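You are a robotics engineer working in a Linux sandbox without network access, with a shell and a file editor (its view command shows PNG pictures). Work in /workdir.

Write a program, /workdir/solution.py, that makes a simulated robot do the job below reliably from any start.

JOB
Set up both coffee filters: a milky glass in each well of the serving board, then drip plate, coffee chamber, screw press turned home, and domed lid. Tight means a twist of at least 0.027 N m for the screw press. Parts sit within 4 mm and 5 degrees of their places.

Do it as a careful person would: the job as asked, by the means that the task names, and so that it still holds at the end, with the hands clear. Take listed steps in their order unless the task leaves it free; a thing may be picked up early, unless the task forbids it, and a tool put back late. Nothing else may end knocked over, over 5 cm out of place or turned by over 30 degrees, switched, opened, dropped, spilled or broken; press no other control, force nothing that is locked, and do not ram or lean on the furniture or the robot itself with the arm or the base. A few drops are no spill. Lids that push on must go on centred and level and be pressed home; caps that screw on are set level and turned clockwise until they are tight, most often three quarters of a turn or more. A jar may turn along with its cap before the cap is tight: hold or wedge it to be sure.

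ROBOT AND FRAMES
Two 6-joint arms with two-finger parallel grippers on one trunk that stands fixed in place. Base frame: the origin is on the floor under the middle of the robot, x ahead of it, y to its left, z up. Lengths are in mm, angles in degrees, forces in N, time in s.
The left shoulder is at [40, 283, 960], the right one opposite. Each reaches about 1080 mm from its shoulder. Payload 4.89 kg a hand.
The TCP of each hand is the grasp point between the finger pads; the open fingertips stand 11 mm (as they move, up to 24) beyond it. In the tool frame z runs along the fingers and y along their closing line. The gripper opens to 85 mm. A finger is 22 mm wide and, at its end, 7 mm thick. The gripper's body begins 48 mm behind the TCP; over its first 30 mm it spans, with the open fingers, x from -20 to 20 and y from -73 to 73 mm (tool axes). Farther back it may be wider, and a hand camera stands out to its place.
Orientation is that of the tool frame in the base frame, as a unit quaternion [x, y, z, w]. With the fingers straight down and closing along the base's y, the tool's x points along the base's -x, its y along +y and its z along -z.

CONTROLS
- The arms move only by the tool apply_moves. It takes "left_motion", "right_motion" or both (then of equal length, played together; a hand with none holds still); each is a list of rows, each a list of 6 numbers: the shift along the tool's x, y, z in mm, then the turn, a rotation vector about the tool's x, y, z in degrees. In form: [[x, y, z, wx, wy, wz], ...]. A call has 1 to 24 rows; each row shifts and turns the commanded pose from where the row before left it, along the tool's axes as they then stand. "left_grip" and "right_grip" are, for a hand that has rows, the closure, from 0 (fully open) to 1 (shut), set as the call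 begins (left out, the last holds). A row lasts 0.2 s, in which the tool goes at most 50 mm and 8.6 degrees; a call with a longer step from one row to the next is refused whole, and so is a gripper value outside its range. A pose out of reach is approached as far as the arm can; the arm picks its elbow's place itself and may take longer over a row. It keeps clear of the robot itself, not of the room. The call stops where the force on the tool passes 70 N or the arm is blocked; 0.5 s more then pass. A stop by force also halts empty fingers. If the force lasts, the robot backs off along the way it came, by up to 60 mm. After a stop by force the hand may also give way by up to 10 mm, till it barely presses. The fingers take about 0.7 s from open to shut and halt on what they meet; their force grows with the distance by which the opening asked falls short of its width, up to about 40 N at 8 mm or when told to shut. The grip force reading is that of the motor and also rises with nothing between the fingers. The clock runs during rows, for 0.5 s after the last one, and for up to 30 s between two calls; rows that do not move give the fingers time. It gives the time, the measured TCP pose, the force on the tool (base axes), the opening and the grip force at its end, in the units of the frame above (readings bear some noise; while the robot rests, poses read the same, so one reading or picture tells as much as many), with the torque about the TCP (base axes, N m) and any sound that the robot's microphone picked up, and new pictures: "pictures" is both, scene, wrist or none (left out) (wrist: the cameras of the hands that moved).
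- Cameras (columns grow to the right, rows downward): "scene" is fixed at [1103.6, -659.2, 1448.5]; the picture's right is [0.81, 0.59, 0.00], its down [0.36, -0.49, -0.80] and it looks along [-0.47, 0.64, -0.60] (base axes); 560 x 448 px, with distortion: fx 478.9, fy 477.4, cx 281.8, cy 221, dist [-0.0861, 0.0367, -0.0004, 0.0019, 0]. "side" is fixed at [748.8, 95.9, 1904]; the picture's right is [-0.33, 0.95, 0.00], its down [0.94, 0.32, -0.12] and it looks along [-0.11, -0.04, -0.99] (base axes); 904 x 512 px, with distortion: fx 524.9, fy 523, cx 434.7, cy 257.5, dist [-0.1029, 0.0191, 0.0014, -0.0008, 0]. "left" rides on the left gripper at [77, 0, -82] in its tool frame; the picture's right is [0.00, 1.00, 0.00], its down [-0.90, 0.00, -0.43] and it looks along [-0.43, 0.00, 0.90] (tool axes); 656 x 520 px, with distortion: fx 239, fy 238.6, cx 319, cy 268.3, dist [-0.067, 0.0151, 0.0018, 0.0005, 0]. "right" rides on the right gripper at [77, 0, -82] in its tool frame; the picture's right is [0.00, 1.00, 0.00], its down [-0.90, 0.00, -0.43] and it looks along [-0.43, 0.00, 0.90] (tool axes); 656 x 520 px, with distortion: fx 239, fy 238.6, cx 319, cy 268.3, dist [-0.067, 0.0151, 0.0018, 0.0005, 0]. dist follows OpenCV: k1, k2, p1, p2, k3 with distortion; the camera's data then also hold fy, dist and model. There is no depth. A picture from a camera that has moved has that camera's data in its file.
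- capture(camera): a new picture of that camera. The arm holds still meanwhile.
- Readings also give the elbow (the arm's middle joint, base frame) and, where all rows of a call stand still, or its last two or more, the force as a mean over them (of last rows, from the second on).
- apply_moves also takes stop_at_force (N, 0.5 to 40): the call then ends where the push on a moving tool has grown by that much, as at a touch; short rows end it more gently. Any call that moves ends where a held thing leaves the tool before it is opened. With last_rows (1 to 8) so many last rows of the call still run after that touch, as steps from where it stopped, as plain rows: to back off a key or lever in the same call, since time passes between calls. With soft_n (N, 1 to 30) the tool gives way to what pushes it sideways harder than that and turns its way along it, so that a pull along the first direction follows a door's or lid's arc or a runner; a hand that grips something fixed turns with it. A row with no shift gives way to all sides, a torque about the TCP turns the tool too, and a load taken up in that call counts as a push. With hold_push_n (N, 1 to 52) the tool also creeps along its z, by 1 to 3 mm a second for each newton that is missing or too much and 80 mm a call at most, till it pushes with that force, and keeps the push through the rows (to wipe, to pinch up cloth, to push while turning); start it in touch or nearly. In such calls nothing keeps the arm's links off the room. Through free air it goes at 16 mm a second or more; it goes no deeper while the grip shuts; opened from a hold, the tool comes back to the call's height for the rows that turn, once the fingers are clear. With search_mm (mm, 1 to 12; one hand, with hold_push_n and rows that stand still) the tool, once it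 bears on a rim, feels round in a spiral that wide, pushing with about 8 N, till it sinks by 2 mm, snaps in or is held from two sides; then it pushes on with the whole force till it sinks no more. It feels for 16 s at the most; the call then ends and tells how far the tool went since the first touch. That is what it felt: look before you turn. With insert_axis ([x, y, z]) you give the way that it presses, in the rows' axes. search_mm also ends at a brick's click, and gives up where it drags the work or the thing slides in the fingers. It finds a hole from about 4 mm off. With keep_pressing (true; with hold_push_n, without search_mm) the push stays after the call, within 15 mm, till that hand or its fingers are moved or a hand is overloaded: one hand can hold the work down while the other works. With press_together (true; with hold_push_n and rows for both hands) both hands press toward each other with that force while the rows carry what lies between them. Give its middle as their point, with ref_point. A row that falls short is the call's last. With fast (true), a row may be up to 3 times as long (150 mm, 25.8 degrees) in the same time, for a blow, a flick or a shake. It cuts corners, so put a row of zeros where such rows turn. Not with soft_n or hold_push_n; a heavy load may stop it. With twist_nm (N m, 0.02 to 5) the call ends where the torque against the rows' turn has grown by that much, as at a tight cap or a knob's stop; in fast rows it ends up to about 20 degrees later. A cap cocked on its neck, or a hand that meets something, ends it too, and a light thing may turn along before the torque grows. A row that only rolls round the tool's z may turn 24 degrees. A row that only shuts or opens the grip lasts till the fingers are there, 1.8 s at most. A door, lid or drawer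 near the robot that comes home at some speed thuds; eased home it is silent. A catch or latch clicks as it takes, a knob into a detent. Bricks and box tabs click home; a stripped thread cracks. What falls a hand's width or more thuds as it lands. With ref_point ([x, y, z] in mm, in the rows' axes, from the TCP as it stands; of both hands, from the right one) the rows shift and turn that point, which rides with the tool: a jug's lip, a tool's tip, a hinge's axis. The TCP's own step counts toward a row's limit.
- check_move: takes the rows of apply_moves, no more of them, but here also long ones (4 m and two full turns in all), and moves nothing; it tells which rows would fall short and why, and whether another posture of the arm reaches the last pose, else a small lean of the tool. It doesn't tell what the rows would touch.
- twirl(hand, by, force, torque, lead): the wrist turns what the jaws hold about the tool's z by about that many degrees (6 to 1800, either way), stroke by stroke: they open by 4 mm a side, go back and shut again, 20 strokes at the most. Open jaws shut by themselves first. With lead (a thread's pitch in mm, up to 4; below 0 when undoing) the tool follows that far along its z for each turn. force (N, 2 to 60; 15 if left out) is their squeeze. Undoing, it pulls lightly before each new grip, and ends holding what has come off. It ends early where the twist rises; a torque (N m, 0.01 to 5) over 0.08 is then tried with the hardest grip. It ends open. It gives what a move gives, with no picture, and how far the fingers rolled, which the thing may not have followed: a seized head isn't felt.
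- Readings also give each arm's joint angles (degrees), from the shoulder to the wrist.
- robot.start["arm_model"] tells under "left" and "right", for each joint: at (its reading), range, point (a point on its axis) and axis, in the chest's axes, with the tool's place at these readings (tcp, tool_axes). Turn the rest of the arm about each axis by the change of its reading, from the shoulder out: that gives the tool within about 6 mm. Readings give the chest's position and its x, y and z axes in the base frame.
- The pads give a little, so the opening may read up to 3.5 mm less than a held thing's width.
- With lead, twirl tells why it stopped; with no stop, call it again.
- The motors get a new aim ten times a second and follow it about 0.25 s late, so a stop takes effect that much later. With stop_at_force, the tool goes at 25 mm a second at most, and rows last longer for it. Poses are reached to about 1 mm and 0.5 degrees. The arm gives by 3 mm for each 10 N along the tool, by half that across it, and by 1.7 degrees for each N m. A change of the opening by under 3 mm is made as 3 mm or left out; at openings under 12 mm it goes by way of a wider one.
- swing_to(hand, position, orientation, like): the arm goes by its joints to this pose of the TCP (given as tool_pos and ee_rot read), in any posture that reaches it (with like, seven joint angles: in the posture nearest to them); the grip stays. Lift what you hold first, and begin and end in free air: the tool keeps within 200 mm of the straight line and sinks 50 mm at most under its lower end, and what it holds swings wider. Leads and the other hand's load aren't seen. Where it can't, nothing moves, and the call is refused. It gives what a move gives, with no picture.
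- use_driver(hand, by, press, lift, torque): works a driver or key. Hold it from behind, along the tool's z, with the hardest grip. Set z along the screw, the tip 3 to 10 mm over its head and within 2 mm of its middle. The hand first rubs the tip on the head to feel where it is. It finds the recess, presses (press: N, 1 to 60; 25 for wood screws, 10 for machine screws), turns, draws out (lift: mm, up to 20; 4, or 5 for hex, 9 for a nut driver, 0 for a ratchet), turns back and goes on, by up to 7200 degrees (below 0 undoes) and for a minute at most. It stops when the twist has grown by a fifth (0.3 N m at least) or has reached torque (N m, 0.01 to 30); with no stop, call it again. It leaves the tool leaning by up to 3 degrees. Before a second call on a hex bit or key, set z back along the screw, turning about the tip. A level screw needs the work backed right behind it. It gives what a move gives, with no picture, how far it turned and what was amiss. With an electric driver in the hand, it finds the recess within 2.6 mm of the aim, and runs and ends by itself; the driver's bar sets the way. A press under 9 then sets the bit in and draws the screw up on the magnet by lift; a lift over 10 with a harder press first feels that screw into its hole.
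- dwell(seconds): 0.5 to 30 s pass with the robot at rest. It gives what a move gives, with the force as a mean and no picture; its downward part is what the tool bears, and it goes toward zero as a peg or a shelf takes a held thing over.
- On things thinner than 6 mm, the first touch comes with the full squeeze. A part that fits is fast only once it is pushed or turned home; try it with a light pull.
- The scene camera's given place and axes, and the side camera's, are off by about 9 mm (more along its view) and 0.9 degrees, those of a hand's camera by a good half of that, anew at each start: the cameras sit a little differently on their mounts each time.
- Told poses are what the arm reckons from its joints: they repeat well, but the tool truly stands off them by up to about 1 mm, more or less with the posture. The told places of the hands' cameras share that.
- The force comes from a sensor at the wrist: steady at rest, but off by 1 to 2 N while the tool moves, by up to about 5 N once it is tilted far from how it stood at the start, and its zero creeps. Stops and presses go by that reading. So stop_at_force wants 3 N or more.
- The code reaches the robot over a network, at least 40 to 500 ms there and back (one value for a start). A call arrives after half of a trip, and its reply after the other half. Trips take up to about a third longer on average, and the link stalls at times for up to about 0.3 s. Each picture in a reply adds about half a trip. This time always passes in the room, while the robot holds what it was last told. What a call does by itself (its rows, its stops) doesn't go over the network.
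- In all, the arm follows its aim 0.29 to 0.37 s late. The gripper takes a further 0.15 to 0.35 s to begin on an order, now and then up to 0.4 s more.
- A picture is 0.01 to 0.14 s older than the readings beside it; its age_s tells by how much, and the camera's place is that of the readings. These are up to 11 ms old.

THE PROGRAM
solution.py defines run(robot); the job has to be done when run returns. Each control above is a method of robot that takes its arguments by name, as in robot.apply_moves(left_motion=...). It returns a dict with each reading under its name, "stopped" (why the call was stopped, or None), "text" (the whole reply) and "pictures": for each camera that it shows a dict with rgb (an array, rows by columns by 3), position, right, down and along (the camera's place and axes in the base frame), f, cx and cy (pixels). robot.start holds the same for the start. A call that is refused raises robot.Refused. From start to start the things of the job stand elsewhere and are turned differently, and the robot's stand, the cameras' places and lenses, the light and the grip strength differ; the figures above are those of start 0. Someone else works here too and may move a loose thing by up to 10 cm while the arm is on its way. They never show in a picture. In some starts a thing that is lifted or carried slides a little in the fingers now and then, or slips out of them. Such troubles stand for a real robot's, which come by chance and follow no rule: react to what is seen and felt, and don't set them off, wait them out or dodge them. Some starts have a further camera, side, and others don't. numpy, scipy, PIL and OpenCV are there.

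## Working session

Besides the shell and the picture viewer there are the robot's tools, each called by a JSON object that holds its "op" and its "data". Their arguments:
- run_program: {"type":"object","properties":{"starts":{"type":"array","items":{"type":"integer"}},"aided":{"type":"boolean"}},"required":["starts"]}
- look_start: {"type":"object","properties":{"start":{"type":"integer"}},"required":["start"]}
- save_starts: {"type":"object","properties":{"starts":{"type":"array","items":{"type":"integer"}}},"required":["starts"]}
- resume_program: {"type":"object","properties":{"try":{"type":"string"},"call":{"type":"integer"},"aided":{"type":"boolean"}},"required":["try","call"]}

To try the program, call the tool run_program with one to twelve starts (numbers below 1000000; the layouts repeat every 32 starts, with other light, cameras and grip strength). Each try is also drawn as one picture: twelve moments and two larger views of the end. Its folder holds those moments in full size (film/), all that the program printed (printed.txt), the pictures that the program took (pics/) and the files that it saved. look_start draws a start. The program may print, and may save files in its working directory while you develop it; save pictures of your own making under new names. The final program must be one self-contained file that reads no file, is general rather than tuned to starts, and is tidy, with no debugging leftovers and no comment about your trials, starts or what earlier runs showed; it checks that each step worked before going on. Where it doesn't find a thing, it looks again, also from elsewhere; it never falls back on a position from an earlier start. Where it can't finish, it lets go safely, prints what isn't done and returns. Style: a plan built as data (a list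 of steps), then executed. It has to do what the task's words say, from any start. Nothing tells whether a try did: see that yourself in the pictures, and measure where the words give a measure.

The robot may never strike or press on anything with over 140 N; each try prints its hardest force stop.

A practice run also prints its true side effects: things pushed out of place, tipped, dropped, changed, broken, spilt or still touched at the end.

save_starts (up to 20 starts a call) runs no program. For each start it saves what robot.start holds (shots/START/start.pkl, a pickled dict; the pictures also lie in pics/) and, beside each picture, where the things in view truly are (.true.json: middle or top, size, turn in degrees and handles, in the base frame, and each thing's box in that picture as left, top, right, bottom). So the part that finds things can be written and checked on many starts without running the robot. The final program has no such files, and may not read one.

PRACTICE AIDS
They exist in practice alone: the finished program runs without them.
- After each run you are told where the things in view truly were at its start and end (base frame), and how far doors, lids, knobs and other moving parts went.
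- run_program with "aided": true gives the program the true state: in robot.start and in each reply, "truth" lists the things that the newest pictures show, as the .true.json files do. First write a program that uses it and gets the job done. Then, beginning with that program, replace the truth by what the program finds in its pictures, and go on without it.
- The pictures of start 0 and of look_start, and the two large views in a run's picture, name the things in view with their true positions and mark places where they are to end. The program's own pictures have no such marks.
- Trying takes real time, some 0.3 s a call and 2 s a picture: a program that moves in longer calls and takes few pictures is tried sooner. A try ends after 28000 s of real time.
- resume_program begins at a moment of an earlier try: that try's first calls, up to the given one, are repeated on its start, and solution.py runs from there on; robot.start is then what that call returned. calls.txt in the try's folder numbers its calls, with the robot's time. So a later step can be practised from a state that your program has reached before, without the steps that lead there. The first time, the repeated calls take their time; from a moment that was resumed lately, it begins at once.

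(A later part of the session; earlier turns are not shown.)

```bash
cd /workdir && ls && cat src/a_core.py
```

```text
dev
lst.py
pics
runs
shots
solution.py
src
start0
v
"""Sets up two drip coffee filters on a serving board.

Lengths are in mm, angles in degrees, forces in N. A hand's pose is the array
[x, y, z, yaw, lean]: the TCP, the turn about the vertical, and the lean about the closing line.
"""
import itertools
from dataclasses import dataclass, field

import cv2
import numpy as np
from scipy.ndimage import map_coordinates, maximum_filter
from scipy.optimize import least_squares
from scipy.spatial.transform import Rotation

UP = np.array([0.0, 0.0, 1.0])
FULL_OPENING = 85.0


class Unfinished(Exception):
    """A step cannot be completed."""


# ---------------------------------------------------------------- the things

@dataclass(frozen=True)
class Kind:
    """A round part. Heights count from its foot."""
    name: str
    radius: float
    height: float
    width: float      # between the pads when it is held
    opening: float    # of the jaws on the way to it
    hold: float       # height of the grip
    bite: float       # length of pad below the grip
    floor: float      # the fingertips stay above this height
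    max_lean: float
    rise: float       # its foot above the foot of what it is set on
    entry: float      # how far it sinks from the first possible touch to its seat


GLASS = Kind("milky glass", 31, 85, 61, 85, 82, 24, 40, 50, 8.0, 10)
PLATE = Kind("drip plate", 39.5, 19, 78, 85, 13, 8, 4.5, 45, 79.0, 6)
CHAMBER = Kind("coffee chamber", 30, 60, 60.5, 85, 49, 13, 28, 55, 8.0, 11)
PRESS = Kind("screw press", 25, 47, 16, 40, 40, 10, 27, 30, 26.5, 34)
LID = Kind("domed lid", 34, 37, 16.5, 40, 31, 5, 26, 30, 54.0, 18)
KINDS = (GLASS, PLATE, CHAMBER, PRESS, LID)

BOARD_LENGTH, BOARD_WIDTH, BOARD_HEIGHT = 210.0, 94.0, 17.0
WELL_RADIUS, WELL_SPACING = 28.5, 116.0


@dataclass(eq=False)
class Part:
    kind: Kind
    foot: np.ndarray


@dataclass
class World:
    """What is known of the counter and of what stands on it."""
    top: float = 0.0
    wells: np.ndarray = None
    loose: list = field(default_factory=list)
    stacks: tuple = field(default_factory=lambda: ([], []))
    clutter: np.ndarray = field(default_factory=lambda: np.zeros((0, 4)))

    def parts(self):
        return self.loose + self.stacks[0] + self.stacks[1]

    def obstacles(self, without=()):
        """Upright cylinders, as rows of x, y, radius and top."""
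        rows = [[*p.foot[:2], p.kind.radius, p.foot[2] + p.kind.height]
                for p in self.parts() if p not in without]
        for share in np.linspace(-0.15, 1.15, 5):
            spot = self.wells[0] + share * (self.wells[1] - self.wells[0])
            rows.append([*spot, 0.6 * BOARD_WIDTH, self.top + BOARD_HEIGHT])
        return np.vstack([rows, self.clutter])


# ---------------------------------------------------------------- the hand's shape

def wrap(angle):
    return (angle + 180.0) % 360.0 - 180.0


def tool_axes(pose):
    """The tool's axes as columns, for one pose or for an array of them."""
    yaw, lean = np.radians(pose[..., 3]), np.radians(pose[..., 4])
    ahead = np.stack([np.cos(yaw), np.sin(yaw), 0 * yaw], -1)
    cos, sin = np.cos(lean)[..., None], np.sin(lean)[..., None]
    return np.stack([-cos * ahead - sin * UP, np.cross(UP, ahead), sin * ahead - cos * UP], -1)


def raised(pose, height):
    return pose + np.array([0, 0, height, 0, 0])


def fingertip(opening):
    """How far the fingertips stand beyond the TCP; the fingers swing on links 57 mm long."""
    return np.sqrt(57.15 ** 2 - (opening / 2 - 5.7) ** 2) - 32.7


def hand_balls(opening):
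    """The hand as balls in the tool frame: rows of x, y, z and radius."""
    half, tip = opening / 2, fingertip(opening)
    finger = [(7, half + 4, tip - 4, 4), (5, half + 7, tip - 13, 7), (5, half + 7, tip - 27, 7),
              (8, half + 19, tip - 47, 12), (8, half / 2 + 38, tip - 68, 12), (8, 56, tip - 92, 12)]
    balls = [(sx * x, sy * y, z, r) for x, y, z, r in finger for sx in (-1, 1) for sy in (-1, 1)]
    balls += [(0, 0, -75, 27), (0, 0, -120, 42), (0, 0, -165, 42), (0, 0, -210, 48),
              (-42, 0, -98, 24), (55, 0, -110, 14), (84, 0, -98, 23)]
    return np.array(balls, float)


def grip_offset(kind, lean):
    """The TCP of a hand at yaw 0 that holds a part, seen from the part's foot."""
    axes = tool_axes(np.array([0, 0, 0, 0, lean], float))
    on_pad = np.array([5 * np.sin(np.radians(lean)) * (kind.bite < 12), 0, fingertip(kind.width) - kind.bite])
    offset = kind.hold * UP - axes @ on_pad
    lowest = offset[2] + min(axes[2] @ [x, 0, fingertip(kind.width)] for x in (-11, 11))
    return offset + max(0.0, kind.floor - lowest) * UP


def hand_at(foot, offset, yaw, lean):
    """The poses that put a part's foot at a place; the arguments may be arrays."""
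    yaw, lean = np.broadcast_arrays(np.asarray(yaw, float), lean)
    cos, sin = np.cos(np.radians(yaw)), np.sin(np.radians(yaw))
    x, y, z = np.moveaxis(offset, -1, 0)
    return np.stack([foot[0] + cos * x - sin * y, foot[1] + sin * x + cos * y, foot[2] + z + 0 * yaw, yaw, lean], -1)


# ---------------------------------------------------------------- an arm

class Arm:
    """One arm: its reach, its moves and its camera."""

    def __init__(self, robot, side, world):
        self.robot, self.side, self.world = robot, side, world
        self.reply = robot.start
        model = robot.start["arm_model"][side]
        points, axes = np.array(model["point"]), np.array(model["axis"])
        link = lambda a, b: np.linalg.norm(np.cross(points[b] - points[a], axes[1]))
        neck = (points[6] - points[5]) @ axes[5]
        self.base = points[0] + robot.start["chest position"]
        self.span = link(1, 3) + link(3, 4)
        self.sideways = (points[5] - points[0]) @ axes[1]
        self.neck = abs(neck)
        self.length = np.linalg.norm(model["tcp"] - points[5] - neck * axes[5])
        self.roll_limit = model["range"][6][1] - 8
        self.mounts = []
        self.camera_error = np.zeros(6)
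        self.load = np.zeros((0, 4))
        self.take_reading()
        self.home = self.pose.copy()

    def read(self, name):
        return self.reply[f"{self.side}_{name}"]

    def told_frame(self):
        return np.array(self.read("tool_pos"), float), Rotation.from_quat(self.read("ee_rot")).as_matrix()

    def take_reading(self):
        """Takes the measured pose as the one that the next rows start from."""
        self.aim = self.told_frame()

    @property
    def pose(self):
        place, axes = self.aim
        yaw = np.degrees(np.arctan2(-axes[0, 1], axes[1, 1]))
        pose = np.array([*place, yaw, np.degrees(np.arctan2(-axes[2, 0], -axes[2, 2]))])
        return self.unwound(pose)

    def heading(self, place):
        away = place[..., :2] - self.base[:2]
        distance = np.linalg.norm(away, axis=-1)
        return np.degrees(np.arctan2(away[..., 1], away[..., 0]) - np.arcsin(self.sideways / distance))

    def unwound(self, pose):
        """The same pose, with the yaw that the wrist gets to without passing its stop."""
        pose = np.array(pose, float)
        heading = self.heading(pose)
        pose[..., 3] = heading + wrap(pose[..., 3] - heading)
        return pose

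    def wrist(self, pose):
        """The two corners of the wrist, the arm's spare length, and the roll of the last joint."""
        axes = tool_axes(pose)
        outer = pose[..., :3] - self.length * axes[..., 2]
        heading = np.radians(self.heading(outer))
        across = np.stack([-np.sin(heading), np.cos(heading), 0 * heading], -1)
        ahead = np.cross(axes[..., 2], across)
        ahead /= np.linalg.norm(ahead, axis=-1, keepdims=True)
        inner = outer - self.neck * ahead - self.sideways * across
        spare = self.span - np.linalg.norm(inner - self.base, axis=-1)
        roll = np.arctan2(-np.sum(axes[..., 1] * ahead, -1), np.sum(axes[..., 1] * np.cross(ahead, axes[..., 2]), -1))
        return outer, inner, spare, np.degrees(roll)

    def spare(self, pose):
        """The arm's spare length at a pose; below zero it is out of reach."""
        _, _, spare, roll = self.wrist(pose)
        return np.where(abs(roll) > self.roll_limit, -1000.0, spare)

    def within_reach(self, pose, spare=2.0):
        """The pose, drawn toward the shoulder as far as it is out of reach."""
        pose = np.array(pose, float)
        for _ in range(4):
            inward = self.base[:2] - pose[..., :2]
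            short = np.maximum(0, spare - self.wrist(pose)[2])[..., None]
            pose[..., :2] += 1.05 * short * inward / np.linalg.norm(inward, axis=-1, keepdims=True)
        return pose

    def balls(self, poses, opening, load):
        """Centres and radii of the balls that enclose wrist, hand and load at each pose."""
        shape = np.vstack([hand_balls(opening), load])
        centres = poses[:, None, :3] + np.einsum("nij,bj->nbi", tool_axes(poses), shape[:, :3])
        outer, inner, _, _ = self.wrist(poses)
        joints = np.stack([outer, (outer + inner) / 2, inner, 0.85 * inner + 0.15 * self.base], 1)
        return np.concatenate([centres, joints], 1), np.r_[shape[:, 3], 62, 70, 62, 50]

    def clearance(self, poses, opening, obstacles):
        """The gap between the hand and the nearest obstacle at each pose."""
        centres, radii = self.balls(poses, opening, np.zeros((0, 4)))
        gap = np.min((centres[..., 2] - radii - self.world.top)[:, radii > 10], axis=1)
        for x, y, radius, top in obstacles:
            aside = np.hypot(centres[..., 0] - x, centres[..., 1] - y) - radius
            above = centres[..., 2] - top
            distance = np.hypot(np.maximum(aside, 0), np.maximum(above, 0)) + np.minimum(np.maximum(aside, above), 0)
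            gap = np.minimum(gap, np.min(distance - radii, axis=1))
        return gap

    def route(self, start, goal, opening, load, obstacles, margin=14.0):
        """Poses from start to goal, straight in plan and as high as the obstacles ask."""
        start, goal = self.unwound(start), self.unwound(goal)
        count = int(max(np.linalg.norm((goal - start)[:2]) / 8, np.max(abs(goal - start)[3:]) / 4)) + 2
        poses = np.linspace(start, goal, count)
        centres, radii = self.balls(poses, opening, load)
        lift = np.zeros(count)
        for x, y, radius, top in obstacles:
            over = np.hypot(centres[..., 0] - x, centres[..., 1] - y) < radius + radii + margin
            lift = np.maximum(lift, np.max(over * (top + margin + radii - centres[..., 2]), axis=1))
        need = poses[:, 2] + lift
        poses[:, 2] = np.minimum(np.maximum.accumulate(need), np.maximum.accumulate(need[::-1])[::-1])
        return np.vstack([start, poses, goal])

    def call(self, rows, opening=None, look=False, **options):
        """Plays rows; returns why the call was stopped, or None."""
        if opening is not None:
            options[f"{self.side}_grip"] = float(np.clip(1 - opening / FULL_OPENING, 0, 1))
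        if look:
            options["pictures"] = "wrist"
        self.reply = self.robot.apply_moves(**{f"{self.side}_motion": rows}, **options)
        return self.reply["stopped"]

    def follow(self, poses, look=False, **options):
        """Moves through poses, one row each; returns why the move was stopped, or None."""
        frames = [(pose[:3].copy(), tool_axes(pose)) for pose in poses]
        frames += frames[-1:] * (2 if look else 0)
        while frames:
            batch, frames, rows = frames[:24], frames[24:], []
            for place, axes in batch:
                turn = Rotation.from_matrix(self.aim[1].T @ axes).as_rotvec(degrees=True)
                rows.append(np.r_[self.aim[1].T @ (place - self.aim[0]), turn].tolist())
                self.aim = place, axes
            stopped = self.call(rows, look=look and not frames, **options)
            if stopped or np.linalg.norm(self.told_frame()[0] - self.aim[0]) > 8:
                self.take_reading()
            if stopped:
                return stopped
        return None

    def glide(self, path, pace=40.0, **options):
        """Moves along a path at up to pace mm a row, slower at its ends and corners."""
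        path = np.vstack([self.pose, path])
        steps = np.diff(path, axis=0)
        rows = np.maximum(np.linalg.norm(steps[:, :3], axis=1) / pace, np.linalg.norm(steps[:, 3:], axis=1) / 7.5)
        if pace > 15:
            rows = np.maximum(rows, abs(steps[:, 2]) / 25)
        clock = np.r_[0, np.cumsum(rows + 1e-9)]
        ticks = np.linspace(0, clock[-1], int(np.ceil(clock[-1] + 1e-6)) + 1)
        if pace > 15 and clock[-1] > 1:
            ticks = np.r_[0, ticks[1] / 3, ticks[1:-1], clock[-1] - ticks[1] / 3, clock[-1]]
        poses = np.stack([np.interp(ticks[1:], clock, column) for column in path.T], -1)
        return self.follow(poses, **options)

    def travel(self, goal, opening=None, without=(), **options):
        """Goes to a pose over everything that stands in the way."""
        width = max(self.read("grip_width"), opening or 0)
        path = self.route(self.pose, goal, width, self.load, self.world.obstacles(without))
        return self.glide(self.within_reach(path), 30.0 if len(self.load) else 45.0, opening=opening, **options)

    def grip(self, opening, look=False):
        self.call([[0.0] * 6], opening=opening, look=look)
        return self.read("grip_width")

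    def view(self):
        """The hand camera's picture from the last call, or else a new one."""
        picture = (self.reply.get("pictures") or {}).get(self.side)
        if picture is None:
            picture = self.robot.capture(camera=self.side)["pictures"][self.side]
        view = View(picture, self.camera_error, self.read("grip_width"))
        place, axes = self.told_frame()
        self.mounts.append(np.c_[axes.T @ view.told_axes, axes.T @ (view.told_place - place)])
        mount = np.mean(self.mounts, axis=0)
        axes = view.told_axes @ orthonormal(mount[:, :3]).T
        view.hand = view.told_place - axes @ mount[:, 3], axes
        return view

    def settle(self, view):
        """In free air the camera's place tells the hand's pose better than the readings do."""
        self.aim = view.hand


def orthonormal(matrix):
    left, _, right = np.linalg.svd(matrix)
    return left @ right
```

```bash
cd /workdir && cat dev/stubview.py dev/aided1.py && cat dev/vis0.py dev/mont.py
```

```text
class View:
    def __init__(self, picture, error, opening=None):
        self.told_place=np.array(picture['position'],float)
        self.told_axes=orthonormal(np.array([picture['right'],picture['down'],picture['along']],float).T)
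import pickle, json
class Rec:
    """records every call"""
    def __init__(s,robot):
        s.r=robot; s.start=robot.start; s.Refused=robot.Refused; s.log=[]; s.n=0; s.tag=''; s.truth=robot.start.get('truth')
        s.log.append(dict(n=0,name='start',tag='',reply={k:v for k,v in robot.start.items() if k!='pictures'},pics=list(robot.start['pictures'])))
    def __getattr__(s,name):
        def f(**k):
            r=getattr(s.r,name)(**k); s.n+=1
            if r.get('pictures'): s.truth=r.get('truth')
            s.log.append(dict(n=s.n,name=name,tag=s.tag,args=k,reply={a:b for a,b in r.items() if a not in('pictures',)},pics=list(r.get('pictures') or {})))
            extra=[l for l in r['text'].split('\n') if not l.startswith(('t:','left','right','chest','taken','stopped in row'))]
            if extra or (r['stopped'] and 'as much as was asked' not in r['stopped'] and 'amount asked' not in r['stopped']): print('   !!',s.n,s.tag,r['stopped'],extra)
            return r
        return f
    def save(s): pickle.dump(s.log,open('log.pkl','wb'))
def true_part(rec,name,near):
    T=[t for t in rec.truth if t['name']==name]
    if not T: return None
    t=min(T,key=lambda t:np.linalg.norm(np.array(t['centre'])-np.r_[near[:2],near[2]+20]))
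    return t
def tfoot(t): return np.array([t['centre'][0],t['centre'][1],t['foot_top_z'][0]],float)
def gaze(arm,target,turn,lean,distance):
    pose=np.array([0,0,0,arm.heading(target)+turn,lean],float); A=tool_axes(pose)
    pose[:3]=target-A@(np.array([77,0,-82.])+distance*np.array([-0.2,0,0.98]))
    return arm.unwound(arm.within_reach(pose,12))
def load_balls(kind,offset,lean):
    A=tool_axes(np.array([0,0,0,0,lean],float)); r=kind.radius
    pts=[np.array([(r-10)*np.cos(a),(r-10)*np.sin(a),10]) for a in np.arange(8)*np.pi/4]
    return np.array([[*(A.T@(p-offset)),10] for p in pts])
def seat(world,kind,w):
    st=world.stacks[w]
    if not st: return np.r_[world.wells[w],world.top+kind.rise]
    under=st[-2] if kind is LID else st[-1]
    return under.foot+kind.rise*UP
def plan_move(arm,world,part,target,stack):
    kind=part.kind; best=None
    turns=np.arange(-165,166,15.)
    for lean in sorted(np.arange(-kind.max_lean,kind.max_lean+1,5.),key=abs):
        if best and best[0]<abs(lean): break
        off=grip_offset(kind,lean); cost=[];P=[]
        for foot,lift,op,wo in ((part.foot,100-kind.floor,kind.opening,[part]),(target,kind.entry+30,min(85,kind.width+20),[part]+stack)):
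            poses=hand_at(foot,off,arm.heading(foot)+turns,lean)
            spare=np.minimum(arm.spare(poses),arm.spare(raised(poses,lift)))
            gap=arm.clearance(poses,op,world.obstacles(wo))
            cost.append(np.where((spare<3)|(gap<2),1e4,0)+np.maximum(0,25-spare)*0.8+np.maximum(0,20-gap)*2+0.03*abs(turns)); P.append(poses)
        C=cost[0][:,None]+cost[1][None]+0.03*abs(turns[:,None]-turns[None])+abs(lean)+max(0,lean-10)*0.5
        i,j=np.unravel_index(C.argmin(),C.shape)
        if best is None or C[i,j]<best[0]: best=(C[i,j],arm,part,P[0][i],P[1][j])
    return best
def park(arm):
    goal=np.array([430,0.9*arm.base[1],1120,0,0.])
    if np.linalg.norm(arm.pose[:3]-goal[:3])>10: arm.travel(goal)
def run(robot):
    rec=Rec(robot)
    try: job(rec)
    finally: rec.save()
def job(rec):
    world=World(top=800.); arms=[Arm(rec,s,world) for s in('left','right')]
    b=BOARDS[tuple(round(x) for x in rec.start['pictures']['scene']['position'])] if False else None
    T=rec.start['truth']
    for t in T:
        for k in KINDS:
            if k.name==t['name']: world.loose.append(Part(k,tfoot(t)))
    xy=np.array([p.foot[:2] for p in world.loose]); c,ang=board_from(rec)
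    u=np.array([np.cos(np.radians(ang)),np.sin(np.radians(ang))]); v=np.array([-u[1],u[0]])
    world.wells=np.array([c-58*u,c+58*u]); print('board',c,ang)
    side=np.sign(np.mean((xy-c)@v))
    d=-side*v; e=np.array([-d[1],d[0]])
    world.clutter=np.array([[*(c+a*d+b*e),r,800+h] for a,b,r,h in((195,-250,85,66),(195,-70,70,55),(170,105,85,35),(145,275,34,95))])
    def use(arm):
        for o in arms:
            if o is not arm: park(o)
    def look(arm,goal,tag,**k):
        rec.tag=tag; st=arm.travel(goal,look=True,**k); v=arm.view(); arm.settle(v); rec.tag=''; return v
    for arm in arms:
        use(arm); arm.view()
        for s in(-360,-120,120,360):
            tg=np.r_[c+s*u,800]
            if min(arms,key=lambda a:np.linalg.norm(a.base-tg)) is arm or (abs(s)<200 and False):
                far=np.linalg.norm(arm.base-tg)
                look(arm,gaze(arm,tg,0,np.clip((far-800)/6,0,20),290),'survey')
        for turn,lean in((0,20),(90,0),(160,-30),(-90,0)):
            look(arm,gaze(arm,np.r_[c,817],turn,lean,230),'calib')
    for kind in KINDS:
      for w in (0,1):
        target=seat(world,kind,w); stack=world.stacks[w]
        def best_for(p,w): return min((plan_move(a,world,p,seat(world,kind,w),world.stacks[w]) for a in arms),key=lambda b:b[0]+0.03*np.linalg.norm(b[3][:2]-b[4][:2])+0.02*np.linalg.norm(b[4][:2]-b[1].base[:2]))
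        cands=[p for p in world.loose if p.kind is kind]
        part=min(cands,key=lambda p:np.linalg.norm(p.foot[:2]-world.wells[w])-np.linalg.norm(p.foot[:2]-world.wells[1-w]))
        for attempt in range(4):
            cost,arm,_,pick,place=best_for(part,w)
            use(arm)
            print(kind.name,w,arm.side,'cost %.0f'%cost,np.round(pick),np.round(place))
            look(arm,raised(pick,100-kind.floor),'hover '+kind.name,opening=kind.opening)
            t=true_part(rec,kind.name,part.foot); moved=np.linalg.norm(tfoot(t)-part.foot); part.foot=tfoot(t)
            if moved>3: print('   MOVED at hover',moved); continue
            off=grip_offset(kind,pick[4]); pick=hand_at(part.foot,off,pick[3],pick[4])
            rec.tag='down '+kind.name
            arm.glide([raised(pick,kind.height-kind.floor+14)])
            st=arm.glide([pick],5,stop_at_force=4,look=True); v=arm.view()
            t=true_part(rec,kind.name,part.foot); moved=np.linalg.norm(tfoot(t)-part.foot); part.foot=tfoot(t)
            if moved>3 or st:
                print('   MOVED at grasp',moved,st); arm.glide([raised(pick,100-kind.floor)]); continue
            rec.tag='grip '+kind.name
            wd=arm.grip(0,look=True); v=arm.view()
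            def inhand():
                t=true_part(rec,kind.name,arm.pose[:3]-off); P=arm.pose
                d=np.array(t['centre'])-[0,0,kind.height/2]-(hand_at(np.zeros(3),off,P[3],P[4])[:3]*-1+P[:3])
                a=np.radians(P[3]); return np.round([d[0]*np.cos(a)+d[1]*np.sin(a),-d[0]*np.sin(a)+d[1]*np.cos(a),d[2]],1),t['tilt'],d,t
            print('   grip',wd,inhand()[:2])
            world.loose.remove(part); arm.load=load_balls(kind,off,pick[4])
            rec.tag='lift '+kind.name
            st=arm.glide([raised(pick,25)],12)
            if not st:
                rec.tag='over '+kind.name
                st=arm.travel(raised(place,kind.entry+30),look=True)
            v=arm.view(); ih=inhand(); print('   over',arm.read('grip_width'),ih[:2],st)
            if st or abs(arm.read('grip_width')-kind.width)>3 or np.linalg.norm(ih[0])>25:
                print('   LOST',ih[3]); rec.tag='lost'; rec.dwell(seconds=1); arm.reply={**arm.reply,'pictures':None}; arm.view(); t=true_part(rec,kind.name,part.foot); print('   now',t, arm.pose)
                arm.load=np.zeros((0,4)); part.foot=tfoot(t); world.loose.append(part)
                if t['tilt']>10: return
                continue
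            arm.settle(v)
            if np.linalg.norm(ih[2])>2: place=place-np.r_[ih[2],0,0]; print('   SLID')
            rec.tag='set '+kind.name
            arm.glide([raised(place,kind.entry+5)],12)
            st=arm.glide([raised(place,-5)],2.5,stop_at_force=4,look=True); v=arm.view()
            print('   touch',round(arm.pose[2]-place[2],1),arm.read('contact_force'),inhand()[:2])
            arm.load=np.zeros((0,4))
            rec.tag='after '+kind.name
            arm.grip(min(85,kind.width+(10 if kind is PRESS else 20)))
            up=raised(arm.pose,kind.height-kind.floor+15)
            arm.glide(arm.within_reach(np.linspace(arm.pose,up,4)),20)
            arm.glide([arm.within_reach(raised(up,10))],20,look=True,opening=85); v=arm.view(); arm.settle(v)
            t=true_part(rec,kind.name,target); part.foot=tfoot(t); stack.append(part); print('   placed',np.round(part.foot-target,1),t['tilt'])
            if kind is PRESS: tighten(rec,arm,world,stack)
            break
    for a in arms: park(a)
def tighten(rec,arm,world,stack):
    rec.tag='turn'
    part=stack[-1]; off=grip_offset(PRESS,0); foot=np.r_[stack[-2].foot[:2],part.foot[2]]
    hd=arm.heading(foot); P=lambda turn,dz=0:hand_at(foot+dz*UP,off,hd+turn,0)
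    print('   spare',arm.spare(P(0)))
    arm.grip(26)
    arm.glide([arm.within_reach(P(0,22))]); arm.glide([P(0,14),P(0)],8)
    def roll(a,b,dz,step=23,**k):
        n=int(np.ceil(abs(b-a)/step)); return arm.follow(np.linspace(P(a,dz[0]),P(b,dz[1]),n+1)[1:],**k)
    cur=0; sunk=0
    for s in range(9):
        roll(cur,165,(-sunk,-sunk)); arm.grip(0); arm.glide([P(165,-sunk-2.5)],2.5)
        f0=arm.read('contact_force')
        st=roll(165,-165,(-sunk-2.5,-sunk-3.2),twist_nm=0.05); sunk+=0.69*(165+hd-arm.pose[3])/330
        cur=arm.pose[3]-hd
        print('   stroke',s,f0,arm.read('contact_force'),round(cur),arm.read('ft_torque'),arm.read('tool_pos'),bool(st))
        if st: break
        arm.glide([P(cur,-sunk)],5); arm.grip(25)
    for k in range(3):
        arm.reply=rec.dwell(seconds=0.5); print('   dwell',arm.read('contact_force'),arm.read('ft_torque'))
    arm.glide([P(cur,-sunk-3)],2.5); roll(cur,cur-8,(-sunk-3,-sunk-3),step=2)
    for k in range(4):
        arm.reply=rec.dwell(seconds=0.5); print('   twist',arm.read('contact_force'),arm.read('ft_torque'))
    arm.glide([P(cur-8,-sunk)],5); arm.grip(25); roll(cur-8,0,(-sunk,-sunk))
    rec.tag='after turn'
    arm.glide(arm.within_reach(np.linspace(P(0),P(0,25),4)),10); arm.glide([arm.within_reach(P(0,40))],20,look=True,opening=85); arm.settle(arm.view())
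    for p in stack:
        t=true_part(rec,p.kind.name,p.foot); p.foot=tfoot(t); print('   ',p.kind.name,p.foot,t['yaw'],t['tilt'],end='')
    print()
def board_from(rec):
    for t in rec.start['truth']:
        if t['name']=='serving board': return np.array(t['centre'][:2]),t['yaw']
    names={t['name']:t for t in rec.start['truth']}
    if 'mixing bowl' in names and abs(abs(names['mixing bowl']['yaw'])-180)<5: return np.array(names['mixing bowl']['centre'][:2])+[70,195],0.
    return np.array([855.,-10]),-90.
import numpy as np, cv2, pickle
from scipy.spatial.transform import Rotation as Rot
from scipy.ndimage import map_coordinates
from scipy.optimize import least_squares
class View:
    def __init__(s,p):
        s.rgb=np.asarray(p['rgb']); s.c=np.array(p['position'],float)
        R=np.array([p['right'],p['down'],p['along']],float).T
        u,_,vt=np.linalg.svd(R); s.R=u@vt
        s.fx=p['f'];s.fy=p.get('fy',p['f']);s.cx=p['cx'];s.cy=p['cy'];s.k=np.array(p.get('dist',[0]*5),float)
    def pose(s,e):
        return s.c+s.R@e[:3], s.R@Rot.from_rotvec(np.radians(e[3:6])).as_matrix()
    def proj(s,P,e=np.zeros(6)):
        c,R=s.pose(e); q=(P-c)@R
        x=q[...,0]/q[...,2];y=q[...,1]/q[...,2]; r=x*x+y*y;k1,k2,p1,p2,k3=s.k
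        d=1+r*(k1+r*(k2+r*k3))
        return np.stack([s.fx*(x*d+2*p1*x*y+p2*(r+2*x*x))+s.cx, s.fy*(y*d+p1*(r+2*y*y)+2*p2*x*y)+s.cy],-1)
    def ortho(s,c,z,half,res,e=np.zeros(6)):
        a=np.arange(-half,half+1e-6,res); X,Y=np.meshgrid(c[0]+a,c[1]+a,indexing='ij')
        uv=s.proj(np.stack([X,Y,X*0+z],-1),e).astype(np.float32)
        return cv2.remap(s.rgb,uv[...,0],uv[...,1],cv2.INTER_CUBIC)
def circle(c,r,z,n=90):
    a=np.arange(n)*2*np.pi/n
    return np.stack([c[0]+r*np.cos(a),c[1]+r*np.sin(a),a*0+z],-1)
def crop(v,P,e,half,sc,curves,gamma=0.7):
    u=v.proj(np.array(P,float),e); x0=int(u[0]-half);y0=int(u[1]-half)
    M=np.array([[sc,0,-x0*sc],[0,sc,-y0*sc]],float)
    im=cv2.warpAffine(v.rgb,M,(2*half*sc,2*half*sc),flags=cv2.INTER_CUBIC)
    im=(255*(im/255.)**gamma).astype(np.uint8)
    for i,C in enumerate(curves):
        for p in v.proj(C,e):
            cv2.circle(im,(int((p[0]-x0)*sc*16),int((p[1]-y0)*sc*16)),16,[(255,0,0),(0,255,0),(0,128,255),(255,255,0),(255,0,255),(0,255,255)][i%6],-1,cv2.LINE_AA,4)
    return im
def edges(v,C,e,span,mode,sig=0.7):
    uv=v.proj(C,e); t=np.roll(uv,-1,0)-np.roll(uv,1,0); t/=np.linalg.norm(t,axis=1)[:,None]; n=np.c_[t[:,1],-t[:,0]]
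    if np.mean(np.sum(n*(uv-uv.mean(0)),1))<0: n=-n
    s=np.arange(-span,span+.01,.1); P=uv[:,None]+n[:,None]*s[None,:,None]
    g=cv2.GaussianBlur(v.rgb.astype(np.float32).mean(2),(0,0),sig)
    pr=map_coordinates(g,[P[...,1],P[...,0]],order=3)
    if mode=='ridge': d=pr
    elif mode==0: d=abs(np.gradient(pr,axis=1))
    else: d=np.gradient(pr,axis=1)*mode
    k=d.argmax(1); return P[np.arange(len(P)),k],n
def fitc(Vs,e,x,mode,spans=(5,3,2,1.5,1.5)):
    x=np.array(x,float)
    for span in spans:
        E=[edges(v,circle(x[:2],x[2],x[3]),e,span,mode) for v in Vs]
        f=lambda x:np.concatenate([np.sum((v.proj(circle(x[:2],x[2],x[3]),e)-q)*n,1) for v,(q,n) in zip(Vs,E)])
        r=least_squares(f,x,loss='cauchy',f_scale=0.3); x=r.x
    return np.round(x,2),round(np.median(abs(r.fun)),2)
import cv2,numpy as np
def mont(ims,n,out,scale=1,labels=None):
    ims=[np.ascontiguousarray(i if i.ndim==3 else np.dstack([i]*3)).astype(np.uint8) for i in ims]
    if scale!=1: ims=[cv2.resize(i,None,fx=scale,fy=scale,interpolation=cv2.INTER_CUBIC if scale>1 else cv2.INTER_AREA) for i in ims]
    if labels:
        for i,l in zip(ims,labels): cv2.putText(i,str(l),(3,14),0,0.45,(255,255,0),1)
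    H=max(i.shape[0] for i in ims);W=max(i.shape[1] for i in ims)
    ims=[np.pad(i,((0,H-i.shape[0]),(0,W-i.shape[1]),(0,0))) for i in ims]
    while len(ims)%n: ims.append(np.zeros_like(ims[0]))
    cv2.imwrite(out,np.vstack([np.hstack(ims[k:k+n]) for k in range(0,len(ims),n)])[...,::-1])
```

```bash
cd /workdir && cat src/a_core.py dev/stubview.py dev/aided1.py > solution.py && python3 -c "import solution" && ls shots/1 shots/1/pics
```

```text
shots/1:
pics
start.pkl

shots/1/pics:
000_left.json
000_left.png
000_left.true.json
000_right.json
000_right.png
000_right.true.json
000_scene.json
000_scene.png
000_scene.true.json
000_side.json
000_side.png
000_side.true.json
```

{"op": "run_program", "data": {"starts": [0], "aided": true}}

```text
start 0: the program ran to its end; ended at 494 s after 217 calls; force stops 0; side effects: none; picture: runs/010_start0/film.png
truly, at the start (base frame, mm): milky glass middle [752.0, 178.0, 842.0], turned -2.0 degrees; drip plate middle [885.0, 375.0, 809.0], turned 99.0 degrees; coffee chamber middle [722.0, 335.0, 830.0], turned -16.0 degrees; domed lid middle [899.0, 199.0, 818.0], turned 177.0 degrees; milky glass middle [715.0, -110.0, 842.0], turned -57.0 degrees; drip plate middle [834.0, -310.0, 809.0], turned 38.0 degrees; coffee chamber middle [704.0, -320.0, 830.0], turned -93.0 degrees; domed lid middle [709.0, -213.0, 818.0], turned 77.0 degrees; screw press middle [740.0, -4.0, 823.0], turned 11.0 degrees; screw press middle [753.0, 88.0, 823.0], turned 11.0 degrees; serving board middle [855.0, -10.0, 809.0], turned -90.0 degrees
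truly, at the end (base frame, mm): milky glass middle [856.0, 47.0, 850.0], turned -11.0 degrees; drip plate middle [856.0, 46.0, 896.0], turned 27.0 degrees; coffee chamber middle [857.0, 46.0, 925.0], turned -86.0 degrees; domed lid middle [856.0, 46.0, 968.0], turned 167.0 degrees; milky glass middle [855.0, -67.0, 850.0], turned -58.0 degrees; drip plate middle [855.0, -66.0, 896.0], turned 70.0 degrees; coffee chamber middle [855.0, -65.0, 925.0], turned -76.0 degrees; domed lid middle [855.0, -65.0, 969.0], turned 86.0 degrees; screw press middle [855.0, -65.0, 944.0], turned 102.0 degrees; screw press middle [857.0, 46.0, 940.0], turned -34.0 degrees
truly, parts that move: utensil drawer slides from 0 (shut) to 315 (open) mm: 0 at the start, 0 to 0 on the way, 0 at the end; spoon drawer slides from 0 (shut) to 315 (open) mm: 0 at the start, 0 to 0 on the way, 0 at the end
, 0.9, 3.2] -165 [0.0, 0.01, 0.0] [855.8, 46.5, 973.8] False
   stroke 1 [-0.1, 0.5, 3.3] [-0.3, 0.2, 3.5] -165 [-0.14, -0.06, 0.0] [856.1, 46.7, 974.4] False
   stroke 2 [0.1, 0.3, 4.4] [0.3, -0.4, 4.8] -165 [0.02, 0.0, 0.02] [855.9, 47.0, 975.0] False
   stroke 3 [-0.1, 0.7, 3.2] [-0.4, -0.1, 3.6] -165 [-0.06, -0.01, 0.01] [856.0, 47.0, 974.7] False
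   stroke 4 [0.1, 0.2, 3.3] [0.5, 1.2, 3.1] -165 [-0.1, -0.06, 0.01] [855.8, 47.0, 975.0] False
   stroke 5 [-0.2, 0.4, 2.6] [0.5, 0.3, 2.6] -165 [-0.06, 0.02, 0.02] [855.7, 46.7, 974.6] False
   stroke 6 [0.3, 0.5, 4.0] [-0.9, 1.1, 0.6] -51 [-0.12, -0.03, 0.0] [855.8, 47.2, 975.6] True
   dwell [-0.6, 0.9, 0.4] [-0.12, -0.02, 0.0]
   dwell [-0.6, 1.3, 0.3] [-0.18, -0.03, 0.01]
   dwell [-0.6, 0.8, 0.1] [-0.13, -0.03, 0.01]
   twist [-0.1, 1.0, 10.9] [-0.21, 0.03, 0.0]
   twist [-0.1, 0.5, 10.8] [-0.13, 0.04, 0.0]
   twist [-0.2, 0.9, 10.8] [-0.19, 0.03, 0.01]
   twist [-0.4, 0.6, 11.1] [-0.14, -0.01, 0.0]
    milky glass [856.  47. 808.] -11.0 0    drip plate [856.  46. 887.] 27.0 0    coffee chamber [857.  46. 895.] -86.0 0    screw press [857.  46. 917.] -34.0 0
screw press 1 right cost 10 [738.  -5. 854.  22.  10.] [853. -65. 976.  15.  10.]
   grip 16.1 (array([0. , 0. , 0.5]), 0)
   over 16.1 (array([ 0.,  0., -0.]), 0) None
   touch 11.9 [0.2, 0.9, 0.0] (array([0.5, 0.1, 1.1]), 0)
   placed [ 0.   0.  -0.5] 0
   spare 14.167983927566638
   stroke 0 [0.3, 0.2, 3.5] [0.7, -0.2, 1.2] -86 [0.0, 0.1, 0.02] [854.5, -65.7, 974.8] True
   dwell [0.6, 0.2, 0.9] [0.0, 0.08, 0.01]
   dwell [0.6, 0.0, 1.1] [0.04, 0.08, 0.01]
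   dwell [0.7, 0.2, 0.8] [0.01, 0.12, 0.01]
   twist [0.2, -0.1, 5.6] [0.03, 0.08, 0.02]
   twist [0.5, -0.1, 5.5] [0.05, 0.09, 0.02]
   twist [0.5, 0.0, 5.6] [0.05, 0.09, 0.02]
   twist [0.5, -0.3, 5.4] [0.07, 0.09, 0.02]
    milky glass [855. -67. 808.] -58.0 0    drip plate [855. -66. 887.] 70.0 0    coffee chamber [855. -65. 895.] -76.0 0    screw press [855. -65. 921.] 102.0 0
domed lid 0 left cost 10 [897. 199. 852.  -6.  10.] [ 855.   47. 1001.  -16.   10.]
   grip 16.7 (array([0. , 0. , 0.5]), 0)
   over 16.7 (array([-1. , -0.3, -0.5]), 0) None
   touch 0.6 [-0.8, 0.0, 1.0] (array([-0.8, -0.2, -0.1]), 0)
   placed [-1.  0.  0.] 0
domed lid 1 right cost 10 [ 707. -213.  852.    6.   10.] [ 853.  -66. 1001.   15.   10.]
   grip 16.7 (array([0. , 0. , 0.5]), 0)
   over 16.7 (array([0.3, 1. , 0.5]), 0) None
   touch 2.1 [0.3, 0.7, 0.9] (array([-0.3, -0.1, -0.6]), 0)
   placed [0. 0. 2.] 0
```

```bash
cd /workdir && cat runs/010_start0/printed.txt | cut -c1-220
```

```text
board [855. -10.] -90.0
milky glass 0 left cost 2 [752. 178. 877.  -9.   0.] [855.  48. 885. -16.   0.]
   grip 61.2 (array([ 0. ,  0. , -0.5]), 0)
   over 61.2 (array([ 0. ,  0. , -0.5]), 0) None
   touch 0.7 [-0.4, -0.2, 0.2] (array([ 0.7, -0.2, -0.2]), 0)
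   placed [ 1. -1.  0.] 0
milky glass 1 right cost 0 [ 715. -110.  877.   15.    0.] [855. -68. 885.  15.   0.]
   MOVED at hover 42.05948168962618
milky glass 1 right cost 0 [752. -90. 877.  15.   0.] [855. -68. 885.  15.   0.]
   grip 59.6 (array([ 0. ,  0. , -0.5]), 0)
   over 59.6 (array([ 0.3,  1. , -0.5]), 0) None
   touch 0.9 [-0.2, 0.3, 0.9] (array([ 0.6, -0.3, -0.4]), 1)
   placed [0. 1. 0.] 0
drip plate 0 left cost 5 [885. 375. 819.   6.   5.] [856.  47. 906. -16.   5.]
   grip 78.8 (array([0. , 0. , 0.5]), 0)
   over 78.8 (array([ 1. ,  0.3, -1.5]), 0) None
   touch 1.0 [-0.8, 0.0, 1.0] (array([-1.1,  0.1, -0.5]), 0)
   placed [-1.  0.  0.] 0
drip plate 1 right cost 1 [ 834. -310.  819.   -2.    0.] [855. -67. 906.  30.   0.]
   grip 78.3 (array([0. , 0. , 0.5]), 1)
   over 78.3 (array([ 0.4, -1.4, -0.5]), 1) None
   touch 0.6 [0.2, 0.4, 1.2] (array([-0.9, -0. , -0.1]), 1)
   placed [-1.  1.  0.] 0
coffee chamber 0 left cost 5 [721. 335. 855.   4.   5.] [855.  47. 950. -16.   5.]
   grip 59.6 (array([0., 0., 0.]), 0)
   over 59.6 (array([0., 0., 1.]), 0) None
   touch 0.7 [-0.4, -0.1, 0.4] (array([ 0.5,  0.2, -0.7]), 0)
   placed [1. 0. 0.] 0
coffee chamber 1 right cost 5 [ 703. -320.  855.   -3.    5.] [854. -66. 950.  15.   5.]
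   grip 60.5 (array([0., 0., 0.]), 0)
   over 60.5 (array([-0.7,  1.2, -1. ]), 0) None
   touch 0.3 [0.3, 0.8, 1.5] (array([ 0.8,  0.4, -0.3]), 0)
   placed [1. 1. 0.] 0
screw press 0 left cost 10 [751.  88. 854. -16.  10.] [854.  47. 976. -16.  10.]
   grip 16.5 (array([0. , 0. , 0.5]), 0)
   over 16.5 (array([ 0.,  0., -0.]), 0) None
   touch 12.9 [-1.1, 0.0, 0.2] (array([0.9, 0. , 0.1]), 0)
   placed [ 1.   0.  -0.5] 0
   spare 6.440286542214835
   stroke 0 [-0.2, 0.5, 2.8] [-0.8, 0.9, 3.2] -165 [0.0, 0.01, 0.0] [855.8, 46.5, 973.8] False
   stroke 1 [-0.1, 0.5, 3.3] [-0.3, 0.2, 3.5] -165 [-0.14, -0.06, 0.0] [856.1, 46.7, 974.4] False
   stroke 2 [0.1, 0.3, 4.4] [0.3, -0.4, 4.8] -165 [0.02, 0.0, 0.02] [855.9, 47.0, 975.0] False
   stroke 3 [-0.1, 0.7, 3.2] [-0.4, -0.1, 3.6] -165 [-0.06, -0.01, 0.01] [856.0, 47.0, 974.7] False
   stroke 4 [0.1, 0.2, 3.3] [0.5, 1.2, 3.1] -165 [-0.1, -0.06, 0.01] [855.8, 47.0, 975.0] False
   stroke 5 [-0.2, 0.4, 2.6] [0.5, 0.3, 2.6] -165 [-0.06, 0.02, 0.02] [855.7, 46.7, 974.6] False
   stroke 6 [0.3, 0.5, 4.0] [-0.9, 1.1, 0.6] -51 [-0.12, -0.03, 0.0] [855.8, 47.2, 975.6] True
   dwell [-0.6, 0.9, 0.4] [-0.12, -0.02, 0.0]
   dwell [-0.6, 1.3, 0.3] [-0.18, -0.03, 0.01]
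   dwell [-0.6, 0.8, 0.1] [-0.13, -0.03, 0.01]
   twist [-0.1, 1.0, 10.9] [-0.21, 0.03, 0.0]
   twist [-0.1, 0.5, 10.8] [-0.13, 0.04, 0.0]
   twist [-0.2, 0.9, 10.8] [-0.19, 0.03, 0.01]
   twist [-0.4, 0.6, 11.1] [-0.14, -0.01, 0.0]
    milky glass [856.  47. 808.] -11.0 0    drip plate [856.  46. 887.] 27.0 0    coffee chamber [857.  46. 895.] -86.0 0    screw press [857.  46. 917.] -34.0 0
screw press 1 right cost 10 [738.  -5. 854.  22.  10.] [853. -65. 976.  15.  10.]
   grip 16.1 (array([0. , 0. , 0.5]), 0)
   over 16.1 (array([ 0.,  0., -0.]), 0) None
   touch 11.9 [0.2, 0.9, 0.0] (array([0.5, 0.1, 1.1]), 0)
   placed [ 0.   0.  -0.5] 0
   spare 14.167983927566638
   stroke 0 [0.3, 0.2, 3.5] [0.7, -0.2, 1.2] -86 [0.0, 0.1, 0.02] [854.5, -65.7, 974.8] True
   dwell [0.6, 0.2, 0.9] [0.0, 0.08, 0.01]
   dwell [0.6, 0.0, 1.1] [0.04, 0.08, 0.01]
   dwell [0.7, 0.2, 0.8] [0.01, 0.12, 0.01]
   twist [0.2, -0.1, 5.6] [0.03, 0.08, 0.02]
   twist [0.5, -0.1, 5.5] [0.05, 0.09, 0.02]
   twist [0.5, 0.0, 5.6] [0.05, 0.09, 0.02]
   twist [0.5, -0.3, 5.4] [0.07, 0.09, 0.02]
    milky glass [855. -67. 808.] -58.0 0    drip plate [855. -66. 887.] 70.0 0    coffee chamber [855. -65. 895.] -76.0 0    screw press [855. -65. 921.] 102.0 0
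domed lid 0 left cost 10 [897. 199. 852.  -6.  10.] [ 855.   47. 1001.  -16.   10.]
   grip 16.7 (array([0. , 0. , 0.5]), 0)
   over 16.7 (array([-1. , -0.3, -0.5]), 0) None
   touch 0.6 [-0.8, 0.0, 1.0] (array([-0.8, -0.2, -0.1]), 0)
   placed [-1.  0.  0.] 0
domed lid 1 right cost 10 [ 707. -213.  852.    6.   10.] [ 853.  -66. 1001.   15.   10.]
   grip 16.7 (array([0. , 0. , 0.5]), 0)
   over 16.7 (array([0.3, 1. , 0.5]), 0) None
   touch 2.1 [0.3, 0.7, 0.9] (array([-0.3, -0.1, -0.6]), 0)
   placed [0. 0. 2.] 0
```

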